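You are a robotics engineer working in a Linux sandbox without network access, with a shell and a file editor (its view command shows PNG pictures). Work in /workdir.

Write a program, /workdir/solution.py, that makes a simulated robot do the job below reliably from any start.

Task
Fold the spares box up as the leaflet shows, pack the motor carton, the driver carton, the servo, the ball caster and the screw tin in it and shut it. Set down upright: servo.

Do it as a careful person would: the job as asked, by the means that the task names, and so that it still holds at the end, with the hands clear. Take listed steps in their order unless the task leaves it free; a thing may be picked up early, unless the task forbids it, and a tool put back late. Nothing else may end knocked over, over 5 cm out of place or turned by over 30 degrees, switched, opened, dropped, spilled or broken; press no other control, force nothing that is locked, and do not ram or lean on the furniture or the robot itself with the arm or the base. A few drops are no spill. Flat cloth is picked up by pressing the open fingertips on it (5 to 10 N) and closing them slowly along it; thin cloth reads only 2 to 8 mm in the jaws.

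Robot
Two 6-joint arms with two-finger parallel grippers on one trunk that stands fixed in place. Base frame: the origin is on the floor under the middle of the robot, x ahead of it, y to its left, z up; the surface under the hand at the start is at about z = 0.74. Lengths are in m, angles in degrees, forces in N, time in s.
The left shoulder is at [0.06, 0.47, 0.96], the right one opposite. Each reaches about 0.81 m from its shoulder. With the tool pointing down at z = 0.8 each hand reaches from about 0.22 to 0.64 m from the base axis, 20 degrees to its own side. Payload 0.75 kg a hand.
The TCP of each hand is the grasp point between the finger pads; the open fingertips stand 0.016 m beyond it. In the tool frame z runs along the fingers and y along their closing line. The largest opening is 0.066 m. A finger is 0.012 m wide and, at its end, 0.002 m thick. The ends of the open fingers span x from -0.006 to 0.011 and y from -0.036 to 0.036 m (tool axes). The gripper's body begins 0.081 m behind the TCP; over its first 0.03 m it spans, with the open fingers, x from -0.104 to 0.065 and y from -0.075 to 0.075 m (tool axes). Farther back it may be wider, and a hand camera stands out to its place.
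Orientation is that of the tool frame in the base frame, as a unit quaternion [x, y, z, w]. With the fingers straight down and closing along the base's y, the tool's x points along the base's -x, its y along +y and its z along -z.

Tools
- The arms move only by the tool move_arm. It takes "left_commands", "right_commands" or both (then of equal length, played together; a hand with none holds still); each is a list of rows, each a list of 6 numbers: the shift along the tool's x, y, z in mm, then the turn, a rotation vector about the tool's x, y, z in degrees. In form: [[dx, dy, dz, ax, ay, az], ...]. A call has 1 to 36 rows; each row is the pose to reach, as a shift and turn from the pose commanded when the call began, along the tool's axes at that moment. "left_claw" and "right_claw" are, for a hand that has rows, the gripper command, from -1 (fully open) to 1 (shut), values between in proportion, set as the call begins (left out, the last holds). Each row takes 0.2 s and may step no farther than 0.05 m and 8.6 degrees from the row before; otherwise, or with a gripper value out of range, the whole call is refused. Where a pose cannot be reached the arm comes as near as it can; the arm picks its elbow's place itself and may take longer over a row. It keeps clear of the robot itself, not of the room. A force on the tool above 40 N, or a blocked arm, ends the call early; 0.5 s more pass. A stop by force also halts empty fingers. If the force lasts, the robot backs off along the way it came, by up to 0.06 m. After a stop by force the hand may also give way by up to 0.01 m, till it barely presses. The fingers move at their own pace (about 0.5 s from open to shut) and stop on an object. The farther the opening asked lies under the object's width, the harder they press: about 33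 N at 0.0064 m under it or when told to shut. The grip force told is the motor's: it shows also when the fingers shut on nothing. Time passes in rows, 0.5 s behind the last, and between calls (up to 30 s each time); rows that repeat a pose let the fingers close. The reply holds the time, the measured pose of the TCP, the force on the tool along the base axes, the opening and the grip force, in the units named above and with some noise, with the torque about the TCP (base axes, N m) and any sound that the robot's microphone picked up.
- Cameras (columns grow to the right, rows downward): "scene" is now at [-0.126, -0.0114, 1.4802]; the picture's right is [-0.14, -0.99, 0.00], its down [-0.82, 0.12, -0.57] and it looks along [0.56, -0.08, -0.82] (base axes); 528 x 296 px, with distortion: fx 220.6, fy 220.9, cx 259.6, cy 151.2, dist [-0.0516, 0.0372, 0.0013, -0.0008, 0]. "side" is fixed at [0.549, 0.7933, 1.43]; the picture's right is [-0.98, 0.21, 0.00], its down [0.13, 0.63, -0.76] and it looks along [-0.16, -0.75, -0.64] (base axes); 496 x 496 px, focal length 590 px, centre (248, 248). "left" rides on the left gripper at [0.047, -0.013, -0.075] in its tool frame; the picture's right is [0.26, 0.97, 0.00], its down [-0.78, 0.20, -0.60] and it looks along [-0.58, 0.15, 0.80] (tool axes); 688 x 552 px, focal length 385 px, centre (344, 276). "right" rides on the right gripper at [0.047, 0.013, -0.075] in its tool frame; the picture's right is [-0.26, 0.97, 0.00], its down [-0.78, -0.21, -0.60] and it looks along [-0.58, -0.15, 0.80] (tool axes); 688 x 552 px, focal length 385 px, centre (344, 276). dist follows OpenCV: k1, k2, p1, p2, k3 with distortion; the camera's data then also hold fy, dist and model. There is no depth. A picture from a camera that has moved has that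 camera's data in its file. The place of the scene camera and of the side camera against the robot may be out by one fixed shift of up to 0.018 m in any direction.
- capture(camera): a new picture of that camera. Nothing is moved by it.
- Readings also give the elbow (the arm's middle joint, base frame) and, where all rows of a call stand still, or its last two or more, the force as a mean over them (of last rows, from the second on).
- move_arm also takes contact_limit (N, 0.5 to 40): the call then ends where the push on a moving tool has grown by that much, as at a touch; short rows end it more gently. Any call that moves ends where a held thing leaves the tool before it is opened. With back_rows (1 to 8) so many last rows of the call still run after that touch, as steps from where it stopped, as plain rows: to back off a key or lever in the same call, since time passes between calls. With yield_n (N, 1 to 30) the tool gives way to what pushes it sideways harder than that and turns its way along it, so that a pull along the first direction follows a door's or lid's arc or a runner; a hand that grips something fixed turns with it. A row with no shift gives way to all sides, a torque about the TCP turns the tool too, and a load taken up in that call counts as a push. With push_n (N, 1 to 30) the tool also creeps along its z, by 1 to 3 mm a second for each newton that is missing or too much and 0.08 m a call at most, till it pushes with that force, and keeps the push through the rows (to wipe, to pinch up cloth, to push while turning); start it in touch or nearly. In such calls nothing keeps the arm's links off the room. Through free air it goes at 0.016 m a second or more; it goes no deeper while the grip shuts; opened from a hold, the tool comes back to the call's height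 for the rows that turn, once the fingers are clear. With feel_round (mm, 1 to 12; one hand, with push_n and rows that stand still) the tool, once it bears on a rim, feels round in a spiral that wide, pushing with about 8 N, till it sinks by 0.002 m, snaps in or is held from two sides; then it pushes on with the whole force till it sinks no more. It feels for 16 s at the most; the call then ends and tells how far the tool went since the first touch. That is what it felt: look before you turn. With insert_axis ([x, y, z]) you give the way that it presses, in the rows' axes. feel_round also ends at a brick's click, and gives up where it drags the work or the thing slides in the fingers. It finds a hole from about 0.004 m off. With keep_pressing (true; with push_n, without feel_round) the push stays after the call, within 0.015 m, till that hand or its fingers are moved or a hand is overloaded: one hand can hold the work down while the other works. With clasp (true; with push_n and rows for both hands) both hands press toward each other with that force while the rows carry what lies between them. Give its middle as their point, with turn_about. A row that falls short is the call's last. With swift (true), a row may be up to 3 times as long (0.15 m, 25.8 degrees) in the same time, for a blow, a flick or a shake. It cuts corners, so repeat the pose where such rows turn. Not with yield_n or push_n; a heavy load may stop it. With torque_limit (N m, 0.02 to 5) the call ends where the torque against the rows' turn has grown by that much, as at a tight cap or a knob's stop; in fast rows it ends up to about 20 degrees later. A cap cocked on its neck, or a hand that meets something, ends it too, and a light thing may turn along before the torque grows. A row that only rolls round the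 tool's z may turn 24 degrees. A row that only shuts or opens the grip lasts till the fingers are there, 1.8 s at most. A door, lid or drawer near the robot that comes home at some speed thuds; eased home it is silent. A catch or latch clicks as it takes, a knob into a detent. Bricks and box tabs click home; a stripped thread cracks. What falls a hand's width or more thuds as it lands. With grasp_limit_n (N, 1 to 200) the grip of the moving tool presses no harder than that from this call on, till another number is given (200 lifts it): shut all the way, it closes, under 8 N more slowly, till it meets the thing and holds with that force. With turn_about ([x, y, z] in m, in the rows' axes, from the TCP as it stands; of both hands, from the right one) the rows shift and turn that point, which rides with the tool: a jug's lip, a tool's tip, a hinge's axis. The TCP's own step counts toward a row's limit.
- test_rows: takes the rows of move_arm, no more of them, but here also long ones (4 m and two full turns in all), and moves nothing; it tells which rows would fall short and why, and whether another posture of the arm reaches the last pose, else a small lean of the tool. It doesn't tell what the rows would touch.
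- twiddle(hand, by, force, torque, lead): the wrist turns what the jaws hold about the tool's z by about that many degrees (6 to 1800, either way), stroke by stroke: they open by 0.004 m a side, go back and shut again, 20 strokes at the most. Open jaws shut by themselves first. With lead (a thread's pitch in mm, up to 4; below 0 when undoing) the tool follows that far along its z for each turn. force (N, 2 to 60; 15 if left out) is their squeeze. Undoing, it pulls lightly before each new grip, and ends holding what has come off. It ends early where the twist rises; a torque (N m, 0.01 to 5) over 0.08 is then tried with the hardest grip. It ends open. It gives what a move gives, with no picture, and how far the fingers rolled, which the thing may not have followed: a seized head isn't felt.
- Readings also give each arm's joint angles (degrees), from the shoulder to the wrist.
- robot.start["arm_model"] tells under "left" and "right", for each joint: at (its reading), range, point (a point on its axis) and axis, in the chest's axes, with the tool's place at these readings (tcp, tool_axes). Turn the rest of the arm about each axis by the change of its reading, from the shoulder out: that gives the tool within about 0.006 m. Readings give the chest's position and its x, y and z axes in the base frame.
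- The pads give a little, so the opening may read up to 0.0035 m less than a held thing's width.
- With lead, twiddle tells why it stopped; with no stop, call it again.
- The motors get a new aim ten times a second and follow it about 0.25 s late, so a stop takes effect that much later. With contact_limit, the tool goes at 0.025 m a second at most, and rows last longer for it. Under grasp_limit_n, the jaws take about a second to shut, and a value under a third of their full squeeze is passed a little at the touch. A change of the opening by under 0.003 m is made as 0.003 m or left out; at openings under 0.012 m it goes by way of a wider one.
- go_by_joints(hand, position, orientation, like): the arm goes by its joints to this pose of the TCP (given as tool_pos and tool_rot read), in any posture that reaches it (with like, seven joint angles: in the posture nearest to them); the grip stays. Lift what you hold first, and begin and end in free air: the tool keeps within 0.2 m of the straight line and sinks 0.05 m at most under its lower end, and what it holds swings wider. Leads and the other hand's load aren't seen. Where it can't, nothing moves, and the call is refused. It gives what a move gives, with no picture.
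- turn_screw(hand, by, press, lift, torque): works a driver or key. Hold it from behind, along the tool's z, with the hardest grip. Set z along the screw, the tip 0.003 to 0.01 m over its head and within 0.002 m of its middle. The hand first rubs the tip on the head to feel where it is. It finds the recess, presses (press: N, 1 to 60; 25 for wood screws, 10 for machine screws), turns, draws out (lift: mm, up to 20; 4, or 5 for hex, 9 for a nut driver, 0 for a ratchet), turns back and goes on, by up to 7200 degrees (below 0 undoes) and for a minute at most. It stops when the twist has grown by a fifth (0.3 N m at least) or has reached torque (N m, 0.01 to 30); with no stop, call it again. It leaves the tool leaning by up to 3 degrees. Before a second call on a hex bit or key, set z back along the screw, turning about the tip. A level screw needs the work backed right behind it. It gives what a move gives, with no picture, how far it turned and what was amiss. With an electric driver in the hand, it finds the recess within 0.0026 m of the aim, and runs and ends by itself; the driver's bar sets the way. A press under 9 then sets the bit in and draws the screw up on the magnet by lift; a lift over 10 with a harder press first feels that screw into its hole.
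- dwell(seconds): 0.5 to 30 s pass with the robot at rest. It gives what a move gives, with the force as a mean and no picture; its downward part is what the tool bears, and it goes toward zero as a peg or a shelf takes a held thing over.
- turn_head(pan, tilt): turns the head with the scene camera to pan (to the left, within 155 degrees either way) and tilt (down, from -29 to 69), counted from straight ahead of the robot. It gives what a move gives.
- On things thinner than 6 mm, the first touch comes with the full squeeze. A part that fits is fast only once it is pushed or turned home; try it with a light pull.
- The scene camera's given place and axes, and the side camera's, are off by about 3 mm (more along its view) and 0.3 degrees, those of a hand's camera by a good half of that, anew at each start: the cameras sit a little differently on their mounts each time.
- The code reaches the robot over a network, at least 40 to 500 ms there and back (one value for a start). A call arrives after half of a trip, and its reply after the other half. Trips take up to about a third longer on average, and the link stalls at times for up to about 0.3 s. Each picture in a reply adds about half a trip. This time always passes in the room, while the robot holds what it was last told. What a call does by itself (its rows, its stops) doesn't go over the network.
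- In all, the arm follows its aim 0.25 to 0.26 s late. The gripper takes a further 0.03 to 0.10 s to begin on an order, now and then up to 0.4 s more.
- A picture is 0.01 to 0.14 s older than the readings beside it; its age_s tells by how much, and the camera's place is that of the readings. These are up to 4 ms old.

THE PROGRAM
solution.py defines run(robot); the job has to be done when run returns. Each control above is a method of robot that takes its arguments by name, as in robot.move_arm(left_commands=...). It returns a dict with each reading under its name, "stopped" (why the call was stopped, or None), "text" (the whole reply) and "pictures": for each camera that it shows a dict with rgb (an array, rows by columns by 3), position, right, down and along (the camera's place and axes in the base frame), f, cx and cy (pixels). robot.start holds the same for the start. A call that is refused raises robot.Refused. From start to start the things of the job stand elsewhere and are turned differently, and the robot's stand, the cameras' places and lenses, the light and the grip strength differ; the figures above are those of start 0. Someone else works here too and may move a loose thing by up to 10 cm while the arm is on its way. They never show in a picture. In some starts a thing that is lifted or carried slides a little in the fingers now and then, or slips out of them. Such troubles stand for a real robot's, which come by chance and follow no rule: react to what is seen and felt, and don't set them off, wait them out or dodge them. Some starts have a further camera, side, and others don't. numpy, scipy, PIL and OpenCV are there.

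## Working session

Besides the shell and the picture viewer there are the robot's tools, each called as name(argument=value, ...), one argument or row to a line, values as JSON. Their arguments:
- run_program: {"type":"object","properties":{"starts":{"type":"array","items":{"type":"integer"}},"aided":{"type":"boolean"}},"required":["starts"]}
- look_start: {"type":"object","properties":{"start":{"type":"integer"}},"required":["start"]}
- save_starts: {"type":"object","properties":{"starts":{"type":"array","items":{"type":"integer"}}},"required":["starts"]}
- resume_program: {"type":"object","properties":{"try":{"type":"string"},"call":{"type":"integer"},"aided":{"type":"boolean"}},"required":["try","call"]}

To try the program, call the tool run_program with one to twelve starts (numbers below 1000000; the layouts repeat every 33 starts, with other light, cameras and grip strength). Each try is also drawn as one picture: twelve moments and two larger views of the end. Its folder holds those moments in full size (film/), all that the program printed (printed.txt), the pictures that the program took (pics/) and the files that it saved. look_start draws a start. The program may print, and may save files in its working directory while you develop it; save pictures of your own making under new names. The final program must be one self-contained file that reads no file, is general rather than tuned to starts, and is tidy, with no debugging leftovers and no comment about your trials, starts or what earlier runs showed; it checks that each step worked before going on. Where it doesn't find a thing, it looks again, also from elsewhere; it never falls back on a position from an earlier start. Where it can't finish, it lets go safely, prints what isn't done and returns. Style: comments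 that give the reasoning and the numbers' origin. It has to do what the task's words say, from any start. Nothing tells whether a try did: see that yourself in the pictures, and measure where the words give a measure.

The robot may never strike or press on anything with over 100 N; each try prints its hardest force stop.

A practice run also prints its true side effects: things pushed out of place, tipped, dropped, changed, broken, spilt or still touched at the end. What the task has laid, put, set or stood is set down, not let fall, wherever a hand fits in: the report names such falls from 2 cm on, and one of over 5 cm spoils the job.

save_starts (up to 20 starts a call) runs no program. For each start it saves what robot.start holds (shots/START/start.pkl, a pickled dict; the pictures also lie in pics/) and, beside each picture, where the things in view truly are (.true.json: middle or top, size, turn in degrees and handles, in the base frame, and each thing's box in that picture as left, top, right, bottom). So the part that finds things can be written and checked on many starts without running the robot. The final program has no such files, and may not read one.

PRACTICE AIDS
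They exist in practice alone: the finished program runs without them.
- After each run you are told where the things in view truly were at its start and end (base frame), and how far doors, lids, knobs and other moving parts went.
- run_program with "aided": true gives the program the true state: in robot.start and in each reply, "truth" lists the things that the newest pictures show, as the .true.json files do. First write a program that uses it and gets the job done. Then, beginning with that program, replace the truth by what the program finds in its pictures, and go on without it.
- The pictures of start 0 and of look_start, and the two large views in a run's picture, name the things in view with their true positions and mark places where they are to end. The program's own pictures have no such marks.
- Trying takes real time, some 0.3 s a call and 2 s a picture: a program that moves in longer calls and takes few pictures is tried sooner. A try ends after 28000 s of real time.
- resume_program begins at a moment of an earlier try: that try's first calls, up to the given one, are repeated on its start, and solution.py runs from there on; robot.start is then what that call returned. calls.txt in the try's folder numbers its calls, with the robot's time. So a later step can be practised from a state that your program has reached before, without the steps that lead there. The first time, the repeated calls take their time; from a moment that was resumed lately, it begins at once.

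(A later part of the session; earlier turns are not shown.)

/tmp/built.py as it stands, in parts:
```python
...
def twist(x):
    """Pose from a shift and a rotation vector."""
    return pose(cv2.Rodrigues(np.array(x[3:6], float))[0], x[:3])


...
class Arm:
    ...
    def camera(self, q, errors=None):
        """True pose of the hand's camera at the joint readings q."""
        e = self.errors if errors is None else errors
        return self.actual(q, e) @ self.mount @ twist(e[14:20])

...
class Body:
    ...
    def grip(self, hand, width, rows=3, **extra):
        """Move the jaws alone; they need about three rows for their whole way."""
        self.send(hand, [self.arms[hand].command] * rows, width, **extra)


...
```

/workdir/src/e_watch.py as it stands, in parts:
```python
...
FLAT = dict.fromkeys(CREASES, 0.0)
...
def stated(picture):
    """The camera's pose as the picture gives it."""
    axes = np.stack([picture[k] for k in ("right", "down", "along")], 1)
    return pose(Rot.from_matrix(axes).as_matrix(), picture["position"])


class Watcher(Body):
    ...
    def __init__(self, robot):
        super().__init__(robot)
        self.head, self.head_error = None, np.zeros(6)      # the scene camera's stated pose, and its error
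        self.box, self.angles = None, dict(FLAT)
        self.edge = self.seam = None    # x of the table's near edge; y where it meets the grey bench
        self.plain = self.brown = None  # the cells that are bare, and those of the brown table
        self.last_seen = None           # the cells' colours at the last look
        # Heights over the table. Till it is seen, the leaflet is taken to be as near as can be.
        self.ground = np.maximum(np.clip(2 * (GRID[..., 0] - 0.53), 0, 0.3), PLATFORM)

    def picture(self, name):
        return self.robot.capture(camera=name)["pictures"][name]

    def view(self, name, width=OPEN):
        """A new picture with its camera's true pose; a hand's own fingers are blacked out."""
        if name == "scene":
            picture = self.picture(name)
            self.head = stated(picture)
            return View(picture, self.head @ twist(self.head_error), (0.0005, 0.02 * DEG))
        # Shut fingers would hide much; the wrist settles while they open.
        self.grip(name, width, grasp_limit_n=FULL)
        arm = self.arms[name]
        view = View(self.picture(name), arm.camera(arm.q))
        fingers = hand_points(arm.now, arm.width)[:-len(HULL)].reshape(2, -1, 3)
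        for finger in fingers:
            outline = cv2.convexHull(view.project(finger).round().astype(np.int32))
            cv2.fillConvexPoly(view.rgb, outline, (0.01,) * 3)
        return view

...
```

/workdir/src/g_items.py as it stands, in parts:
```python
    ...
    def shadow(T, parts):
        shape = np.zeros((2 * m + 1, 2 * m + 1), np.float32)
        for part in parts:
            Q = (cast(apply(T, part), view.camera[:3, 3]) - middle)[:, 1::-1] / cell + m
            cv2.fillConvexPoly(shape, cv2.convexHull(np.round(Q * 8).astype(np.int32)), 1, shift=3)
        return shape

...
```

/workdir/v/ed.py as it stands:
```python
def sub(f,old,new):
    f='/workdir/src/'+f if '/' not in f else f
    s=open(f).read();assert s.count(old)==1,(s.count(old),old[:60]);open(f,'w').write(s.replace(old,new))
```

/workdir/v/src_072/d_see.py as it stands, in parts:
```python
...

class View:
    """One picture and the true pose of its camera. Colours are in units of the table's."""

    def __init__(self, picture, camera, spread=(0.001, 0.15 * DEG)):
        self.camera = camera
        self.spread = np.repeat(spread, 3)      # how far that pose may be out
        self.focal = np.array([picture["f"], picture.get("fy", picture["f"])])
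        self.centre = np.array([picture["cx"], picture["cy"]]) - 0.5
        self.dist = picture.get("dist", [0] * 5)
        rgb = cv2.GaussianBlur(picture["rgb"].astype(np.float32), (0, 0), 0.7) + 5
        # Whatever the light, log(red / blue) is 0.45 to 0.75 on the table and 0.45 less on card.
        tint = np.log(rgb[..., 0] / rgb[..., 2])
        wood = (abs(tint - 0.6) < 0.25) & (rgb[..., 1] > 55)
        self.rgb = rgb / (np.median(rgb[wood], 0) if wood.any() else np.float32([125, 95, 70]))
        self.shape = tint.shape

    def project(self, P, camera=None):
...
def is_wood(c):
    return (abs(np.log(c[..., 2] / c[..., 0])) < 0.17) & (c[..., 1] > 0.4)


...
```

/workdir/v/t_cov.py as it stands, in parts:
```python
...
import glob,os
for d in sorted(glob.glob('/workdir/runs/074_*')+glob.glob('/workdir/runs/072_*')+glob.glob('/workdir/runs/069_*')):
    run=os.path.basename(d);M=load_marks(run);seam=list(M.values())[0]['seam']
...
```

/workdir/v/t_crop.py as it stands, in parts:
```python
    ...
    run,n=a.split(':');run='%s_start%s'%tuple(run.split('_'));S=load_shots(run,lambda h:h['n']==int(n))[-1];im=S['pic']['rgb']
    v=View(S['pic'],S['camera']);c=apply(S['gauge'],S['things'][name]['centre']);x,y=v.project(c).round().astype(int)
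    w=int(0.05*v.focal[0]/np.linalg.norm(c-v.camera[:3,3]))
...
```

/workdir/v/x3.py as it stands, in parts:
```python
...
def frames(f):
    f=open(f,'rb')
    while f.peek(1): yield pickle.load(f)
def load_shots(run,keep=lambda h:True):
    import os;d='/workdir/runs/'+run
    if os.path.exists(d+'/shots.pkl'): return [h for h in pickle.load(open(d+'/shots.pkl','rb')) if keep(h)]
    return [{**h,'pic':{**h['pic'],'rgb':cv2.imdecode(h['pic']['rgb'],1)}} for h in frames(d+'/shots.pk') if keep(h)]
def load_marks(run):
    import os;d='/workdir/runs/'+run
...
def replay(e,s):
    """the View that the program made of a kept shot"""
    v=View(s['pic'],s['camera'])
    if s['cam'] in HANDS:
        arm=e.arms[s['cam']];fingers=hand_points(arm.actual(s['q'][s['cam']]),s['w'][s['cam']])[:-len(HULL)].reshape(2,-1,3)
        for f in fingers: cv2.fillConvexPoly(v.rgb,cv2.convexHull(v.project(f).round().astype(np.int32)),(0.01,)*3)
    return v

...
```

View /workdir/pics/t.png

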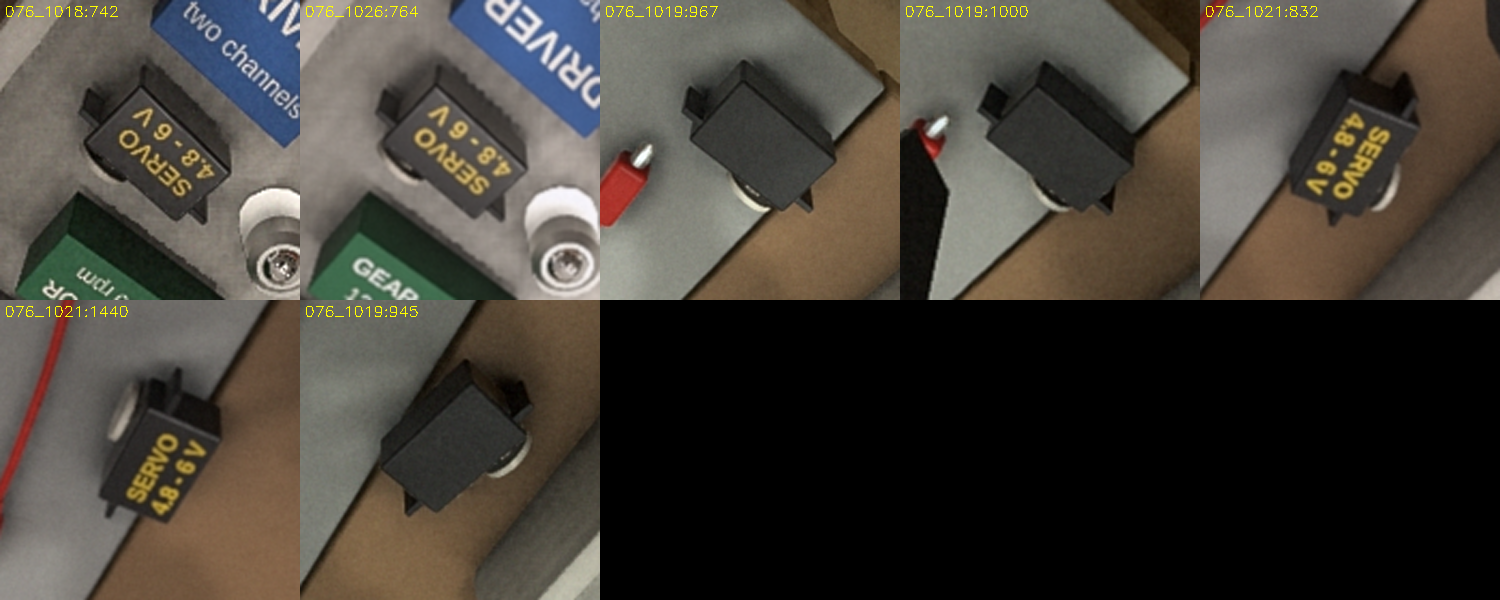

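```bash
cd /workdir/v; cp -r ../src src_076; cat > e.py <<'E'
from ed import sub
sub('d_see.py','''class View:
    """One picture and the true pose of its camera. Colours are in units of the table's."""

    def __init__(self, picture, camera, spread=(0.001, 0.15 * DEG)):
''','''def smoothed(picture):
    """The picture's colours with less grain, and lifted so that black has no tint."""
    return cv2.GaussianBlur(picture["rgb"].astype(np.float32), (0, 0), 0.7) + 5


def table_colour(picture):
    """How this camera sees the brown table, from a picture with much of that and of grey or white.

    Whatever the cast, log(red / blue) is 0.47 higher on the table than on those.
    """
    rgb = smoothed(picture)[::2, ::2]
    rgb = rgb[rgb[..., 1] > 50]
    tint = np.log(rgb[:, 0] / rgb[:, 2])
    peak = max(np.arange(0.1, 1.1, 0.02), key=lambda t: np.mean(abs(tint - t) < 0.06) * np.mean(abs(tint - t + 0.47) < 0.1))
    return np.median(rgb[abs(tint - peak) < 0.1], 0)


class View:
    """One picture and the true pose of its camera. Colours are in units of the table's."""

    def __init__(self, picture, table, camera, spread=(0.001, 0.15 * DEG)):
''')
sub('d_see.py','''        rgb = cv2.GaussianBlur(picture["rgb"].astype(np.float32), (0, 0), 0.7) + 5
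        # Whatever the light, log(red / blue) is 0.45 to 0.75 on the table and 0.45 less on card.
        tint = np.log(rgb[..., 0] / rgb[..., 2])
        wood = (abs(tint - 0.6) < 0.25) & (rgb[..., 1] > 55)
        self.rgb = rgb / (np.median(rgb[wood], 0) if wood.any() else np.float32([125, 95, 70]))
        self.shape = tint.shape
''','''        self.rgb = smoothed(picture) / table
        self.shape = self.rgb.shape[:2]
        # The light varies from place to place, and the hand casts a shadow.
        wood = is_wood(self.rgb) & (self.rgb[..., 1] > 0.55)
        if wood.mean() > 0.03:
            self.rgb /= np.median(self.rgb[wood], 0)
''')
sub('e_watch.py','''    def picture(self, name):
        return self.robot.capture(camera=name)["pictures"][name]
''','''    def picture(self, name):
        return self.robot.capture(camera=name)["pictures"][name]
''')
sub('e_watch.py','''        if name == "scene":
            picture = self.picture(name)
            self.head = stated(picture)
            return View(picture, self.head @ twist(self.head_error), (0.0005, 0.02 * DEG))
        # Shut fingers would hide much; the wrist settles while they open.
        self.grip(name, width, grasp_limit_n=FULL)
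        arm = self.arms[name]
        view = View(self.picture(name), arm.camera(arm.q))
''','''        if name in HANDS:       # shut fingers would hide much; the wrist settles while they open
            self.grip(name, width, grasp_limit_n=FULL)
        picture = self.picture(name)
        if name not in self.browns:
            self.browns[name] = table_colour(picture)
        if name == "scene":
            self.head = stated(picture)
            return View(picture, self.browns[name], self.head @ twist(self.head_error), (0.0005, 0.02 * DEG))
        arm = self.arms[name]
        view = View(picture, self.browns[name], arm.camera(arm.q))
''')
sub('e_watch.py','''        self.box, self.angles = None, dict(FLAT)
''','''        self.browns = {}                # the table's colour to each camera
        self.box, self.angles = None, dict(FLAT)
''')
sub('/workdir/v/x3.py','''    v=View(s['pic'],s['camera'])
    if s['cam'] in HANDS:''','''    v=View(s['pic'],s['brown'],s['camera'])
    if s['cam'] in HANDS:''')
sub('/workdir/v/x3.py','''    return [{**h,'pic':{**h['pic'],'rgb':cv2.imdecode(h['pic']['rgb'],1)}} for h in frames(d+'/shots.pk') if keep(h)]
''','''    out=[];B={}
    for h in frames(d+'/shots.pk'):
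        if h['cam'] not in B: B[h['cam']]=table_colour({'rgb':cv2.imdecode(h['pic']['rgb'],1)})
        if keep(h): out.append({**h,'brown':B[h['cam']],'pic':{**h['pic'],'rgb':cv2.imdecode(h['pic']['rgb'],1)}})
    return out
''')
sub('/workdir/v/t_crop.py',"View(S['pic'],S['camera'])","View(S['pic'],S['brown'],S['camera'])")
E
python e.py; cat > t_wb.py <<'E'
from x3 import *
import glob,os
def ref(rgb):
    rgb=cv2.GaussianBlur(rgb.astype(np.float32),(0,0),0.7)+5
    tint=np.log(rgb[...,0]/rgb[...,2]);wood=(abs(tint-0.6)<0.25)&(rgb[...,1]>55)
    return np.median(rgb[wood],0) if wood.any() else np.float32([125,95,70])
for d in sorted(glob.glob('/workdir/runs/076_*')+glob.glob('/workdir/runs/074_*')+glob.glob('/workdir/runs/069_*')):
    run=os.path.basename(d);R={};B={}
    for s in load_shots(run,lambda h:h['cam']!='side' and (h['n']<100 or h['n']%3==0)):
        v=View(s['pic'],s['brown'],np.eye(4));new=(smoothed(s['pic'])/v.rgb)[0,0];old=ref(s['pic']['rgb']);q=np.log(new/old)
        R.setdefault(s['cam'],[]).append((q[0]-q[2],q[1],np.log(new[0]/new[2]/s['brown'][0]*s['brown'][2])));B[s['cam']]=s['brown']
    o=run[4:]
    for c in ('scene','left','right'):
        A=np.array(R[c]);o+=' | %s %.2f g%3d drb %.2f %.2f dg %.2f %.2f own %.2f %.2f'%(c[0],np.log(B[c][0]/B[c][2]),B[c][1],A[:,0].min(),A[:,0].max(),A[:,1].min(),A[:,1].max(),A[:,2].min(),A[:,2].max())
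    print(o.replace('0.','.'),flush=True)
E
time python t_wb.py
```

```text
start141 | s .56 g 94 drb -.00 .00 dg -.01 .00 own -.03 -.00 | l .54 g 90 drb -.02 .00 dg -.02 .00 own -.06 -.00 | r .49 g 82 drb -.04 .00 dg -.05 -.00 own -.07 .01
start142 | s .70 g 70 drb -.02 .01 dg -.08 -.04 own -.06 -.01 | l .61 g103 drb .00 .00 dg -.00 .01 own -.05 .01 | r .67 g 85 drb -.01 .00 dg -.02 .00 own -.05 .01
start143 | s .59 g 85 drb -.00 .01 dg -.02 -.01 own -.01 .00 | l .56 g 91 drb -.01 .00 dg -.03 .00 own -.04 .00 | r .55 g 86 drb -.03 .01 dg -.05 -.00 own -.07 .02
start144 | s .71 g 99 drb .00 .01 dg -.00 .00 own -.02 .00 | l .60 g 94 drb -.00 .00 dg -.00 .00 own -.02 .02 | r .61 g100 drb -.01 .00 dg -.00 .08 own -.04 .01
start145 | s .51 g 95 drb -.01 .01 dg -.03 -.01 own -.01 .02 | l .56 g110 drb -.00 .00 dg .00 .00 own -.01 .02 | r .56 g135 drb -.02 .01 dg .00 .03 own -.04 -.00
start146 | s .57 g 88 drb -.00 .00 dg -.01 -.00 own -.02 .00 | l .61 g 93 drb -.00 .00 dg -.01 .00 own -.03 .01 | r .59 g 97 drb -.00 .00 dg -.01 .00 own -.05 .00
start147 | s .46 g 87 drb -.02 -.01 dg -.02 -.01 own -.02 -.00 | l .56 g 81 drb -.02 .00 dg -.04 -.00 own -.03 .01 | r .55 g106 drb -.00 .00 dg .00 .01 own -.04 .00
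start148 | s .67 g111 drb .00 .01 dg .00 .02 own -.01 .01 | l .54 g125 drb -.00 .00 dg .00 .01 own -.02 .01 | r .66 g122 drb -.00 .00 dg .00 .02 own -.04 -.00
start149 | s .56 g119 drb -.01 .01 dg .01 .04 own -.02 .00 | l .58 g127 drb -.00 .00 dg .00 .02 own -.03 .03 | r .59 g123 drb -.00 .03 dg .00 .14 own -.06 .01
start150 | s .62 g105 drb .00 .01 dg .00 .02 own -.03 -.00 | l .55 g103 drb -.00 .00 dg -.00 .00 own -.02 .00 | r .56 g111 drb -.00 .00 dg .00 .02 own -.06 .02
start154 | s .53 g 95 drb -.01 -.00 dg -.01 -.00 own -.01 .00 | l .54 g 93 drb -.00 .01 dg -.03 .00 own -.04 .02 | r .53 g115 drb -.00 .01 dg .00 .04 own -.04 .03
start197 | s .55 g 86 drb -.01 .01 dg -.02 -.01 own -.03 -.00 | l .57 g104 drb -.00 .00 dg .00 .01 own -.05 -.00 | r .60 g 91 drb -.00 .00 dg -.02 .00 own -.08 -.00
start1005 | s .58 g106 drb -.00 .01 dg .00 .01 own -.02 -.00 | l .57 g136 drb -.00 .03 dg .00 .03 own -.03 .01 | r .64 g 95 drb .00 .01 dg -.01 .01 own -.03 .03
start1006 | s .66 g 66 drb .00 .02 dg -.07 -.03 own -.02 -.00 | l .63 g 95 drb .00 .00 dg -.00 .00 own -.01 .02 | r .62 g 92 drb -.00 .00 dg -.01 .00 own -.05 .00
start1007 | s .48 g105 drb -.01 -.00 dg -.00 .00 own -.02 -.00 | l .61 g 84 drb -.01 .00 dg -.01 -.00 own -.04 .03 | r .47 g104 drb -.00 .00 dg -.00 .02 own -.07 .00
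start1008 | s .61 g101 drb .00 .01 dg .00 .02 own -.02 .00 | l .71 g109 drb -.00 .02 dg -.01 .01 own -.03 .01 | r .69 g106 drb -.00 .01 dg .00 .02 own -.06 -.00
start1009 | s .66 g101 drb .00 .02 dg .00 .01 own -.03 .00 | l .61 g109 drb .00 .00 dg .00 .01 own -.03 .01 | r .59 g108 drb -.04 .00 dg .00 .13 own -.04 .03
start1010 | s .55 g 87 drb -.00 .00 dg -.01 -.00 own -.01 .00 | l .50 g106 drb -.01 -.00 dg -.00 .00 own -.01 .04 | r .57 g108 drb -.00 .00 dg .00 .01 own -.04 .01
start1011 | s .65 g 94 drb .00 .01 dg -.00 .00 own -.01 -.00 | l .65 g101 drb .00 .00 dg -.00 .00 own -.02 .02 | r .62 g 96 drb -.00 .00 dg -.00 .00 own -.03 .04
start1012 | s .68 g 74 drb -.00 .01 dg -.02 -.01 own -.01 .00 | l .65 g 85 drb -.02 .00 dg -.05 .00 own -.07 .00 | r .65 g 89 drb -.00 .01 dg -.01 .00 own -.04 .02
start1013 | s .67 g112 drb .00 .03 dg .01 .03 own -.02 .01 | l .59 g125 drb -.00 .00 dg .00 .01 own -.02 .01 | r .60 g120 drb -.00 .01 dg .00 .03 own -.05 .01
start1014 | s .51 g107 drb -.01 -.01 dg -.00 .01 own -.03 -.00 | l .47 g105 drb -.00 -.00 dg -.00 .00 own -.05 .00 | r .53 g121 drb -.01 .00 dg .00 .03 own -.04 .02
start1015 | s .59 g100 drb -.00 .01 dg .00 .01 own -.01 .00 | l .60 g100 drb -.00 .00 dg -.00 .00 own -.02 .01 | r .62 g 96 drb -.02 .00 dg -.02 .00 own -.05 .01
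start1016 | s .78 g 94 drb .03 .08 dg -.12 -.06 own -.04 -.01 | l .64 g 95 drb .00 .01 dg -.01 .00 own -.04 .01 | r .70 g111 drb .00 .03 dg .00 .02 own -.05 .00
start1017 | s .57 g118 drb -.01 .01 dg .02 .03 own -.01 .00 | l .62 g101 drb .00 .01 dg -.00 .00 own -.02 .02 | r .50 g118 drb -.00 .01 dg -.00 .02 own -.04 .00
start1018 | s .51 g 83 drb -.00 .00 dg -.01 -.01 own -.01 .00 | l .52 g 95 drb -.00 .00 dg -.00 .00 own -.03 .02 | r .57 g103 drb -.00 .00 dg .00 .00 own -.05 .00
start1019 | s .74 g 98 drb .01 .03 dg -.03 -.01 own -.02 -.00 | l .63 g102 drb .00 .01 dg -.00 .00 own -.04 .01 | r .55 g114 drb -.00 .00 dg .00 .02 own -.07 .02
start1020 | s .65 g124 drb .00 .02 dg .01 .04 own -.01 .00 | l .62 g113 drb -.01 .02 dg .00 .03 own -.03 .01 | r .62 g114 drb -.00 .01 dg .00 .02 own -.04 .01
start1021 | s .55 g108 drb -.00 .00 dg .00 .00 own -.02 -.00 | l .57 g 92 drb -.00 .00 dg -.00 .00 own -.03 .02 | r .54 g101 drb -.00 .00 dg -.00 .00 own -.07 .01
start1022 | s .75 g101 drb .02 .05 dg -.05 -.01 own -.01 .01 | l .70 g113 drb .00 .07 dg -.00 .06 own -.02 .03 | r .72 g116 drb .00 .09 dg .00 .10 own -.09 .02
start1023 | s .57 g 80 drb -.02 .00 dg -.07 -.02 own -.03 .00 | l .49 g 88 drb -.01 .00 dg -.02 -.00 own -.04 .03 | r .34 g 94 drb -.38 -.02 dg -.20 .51 own -.06 -.00
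start1024 | s .55 g 92 drb -.01 .00 dg -.03 -.01 own -.02 .00 | l .67 g107 drb -.00 .01 dg -.00 .01 own -.03 .01 | r .62 g102 drb -.00 .01 dg .00 .01 own -.06 .01
start1025 | s .57 g 88 drb -.00 .00 dg -.01 -.01 own -.01 .00 | l .59 g112 drb .00 .00 dg .00 .01 own -.02 .01 | r .60 g 98 drb -.00 .00 dg -.01 .01 own -.05 .01
start1026 | s .59 g106 drb .00 .03 dg .01 .03 own -.02 .01 | l .56 g137 drb -.02 .02 dg .00 .07 own -.08 .01 | r .55 g111 drb -.00 .00 dg .00 .01 own -.04 .02
start1027 | s .73 g104 drb .01 .05 dg .00 .02 own -.02 .00 | l .68 g103 drb .00 .02 dg -.01 .00 own -.03 .01 | r .69 g112 drb -.00 .07 dg -.00 .14 own -.04 .00
start1028 | s .68 g115 drb -.00 .02 dg .01 .05 own -.01 .01 | l .67 g118 drb -.00 .03 dg .00 .03 own -.02 .02 | r .66 g117 drb -.01 .03 dg .00 .18 own -.04 .01
real	0m57.490s
user	0m54.388s
sys	0m3.180s
```

```bash
cd /workdir; ls; ls v; wc -l src/*.py; cat solution.py | head
```

```text
__pycache__
pics
runs
shots
solution.py
src
start0
v
__pycache__
a.png
avg.npy
avg.py
b.png
brief.sh
build.py
cal.pkl
cal.py
cal2.py
cal3.py
cal4.py
cal5.py
cal6.py
cast.pkl
chk.py
col.py
crop.py
dev.py
dry.py
e.py
ed.py
err15.pkl
err_048_start20.pkl
err_048_start25.pkl
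err_048_start30.pkl
exp.py
fing.py
flat.py
g.py
h_job_old.txt
harness.py
kin.py
last.sh
lay.py
lint.py
m.py
sab.py
show.py
show_avg.py
side.py
solution_073.py
src_069
src_070
src_072
src_076
stiff.py
sum.sh
sv.pkl
t_aside.py
t_bias.py
t_cal.py
t_cal2.py
t_cal3.py
t_cast.py
t_cast2.py
t_cast3.py
t_cast4.py
t_conf.py
t_conf2.py
t_cov.py
t_crop.py
t_design.py
t_dry.py
t_edge.py
t_edge2.py
t_ev.py
t_ev2.py
t_find.py
t_find2.py
t_find3.py
t_front.py
t_gr.py
t_ground.py
t_hand.py
t_in.py
t_items0.py
t_items1.py
t_items2.py
t_items3.py
t_last.py
t_leaf.py
t_lie.py
t_lie2.py
t_lie3.py
t_lie4.py
t_lock.py
t_look.py
t_look2.py
t_mark.py
t_mount.py
t_p2.py
t_p3.py
t_plain.py
t_plan.py
t_plan2.py
t_pose.py
t_r2.py
t_reach.py
t_right.py
t_right2.py
t_slot.py
t_sv.py
t_sv2.py
t_tip.py
t_track.py
t_views.py
t_wb.py
tile.py
topple.py
x2.py
x3.py
   112 src/a_head.py
   309 src/b_arm.py
    57 src/c_box.py
   242 src/d_see.py
   356 src/e_watch.py
   489 src/f_fold.py
   468 src/g_items.py
   328 src/h_job.py
  2361 total
import sys; sys.path.insert(0,'/workdir/v')
from sab import *
```

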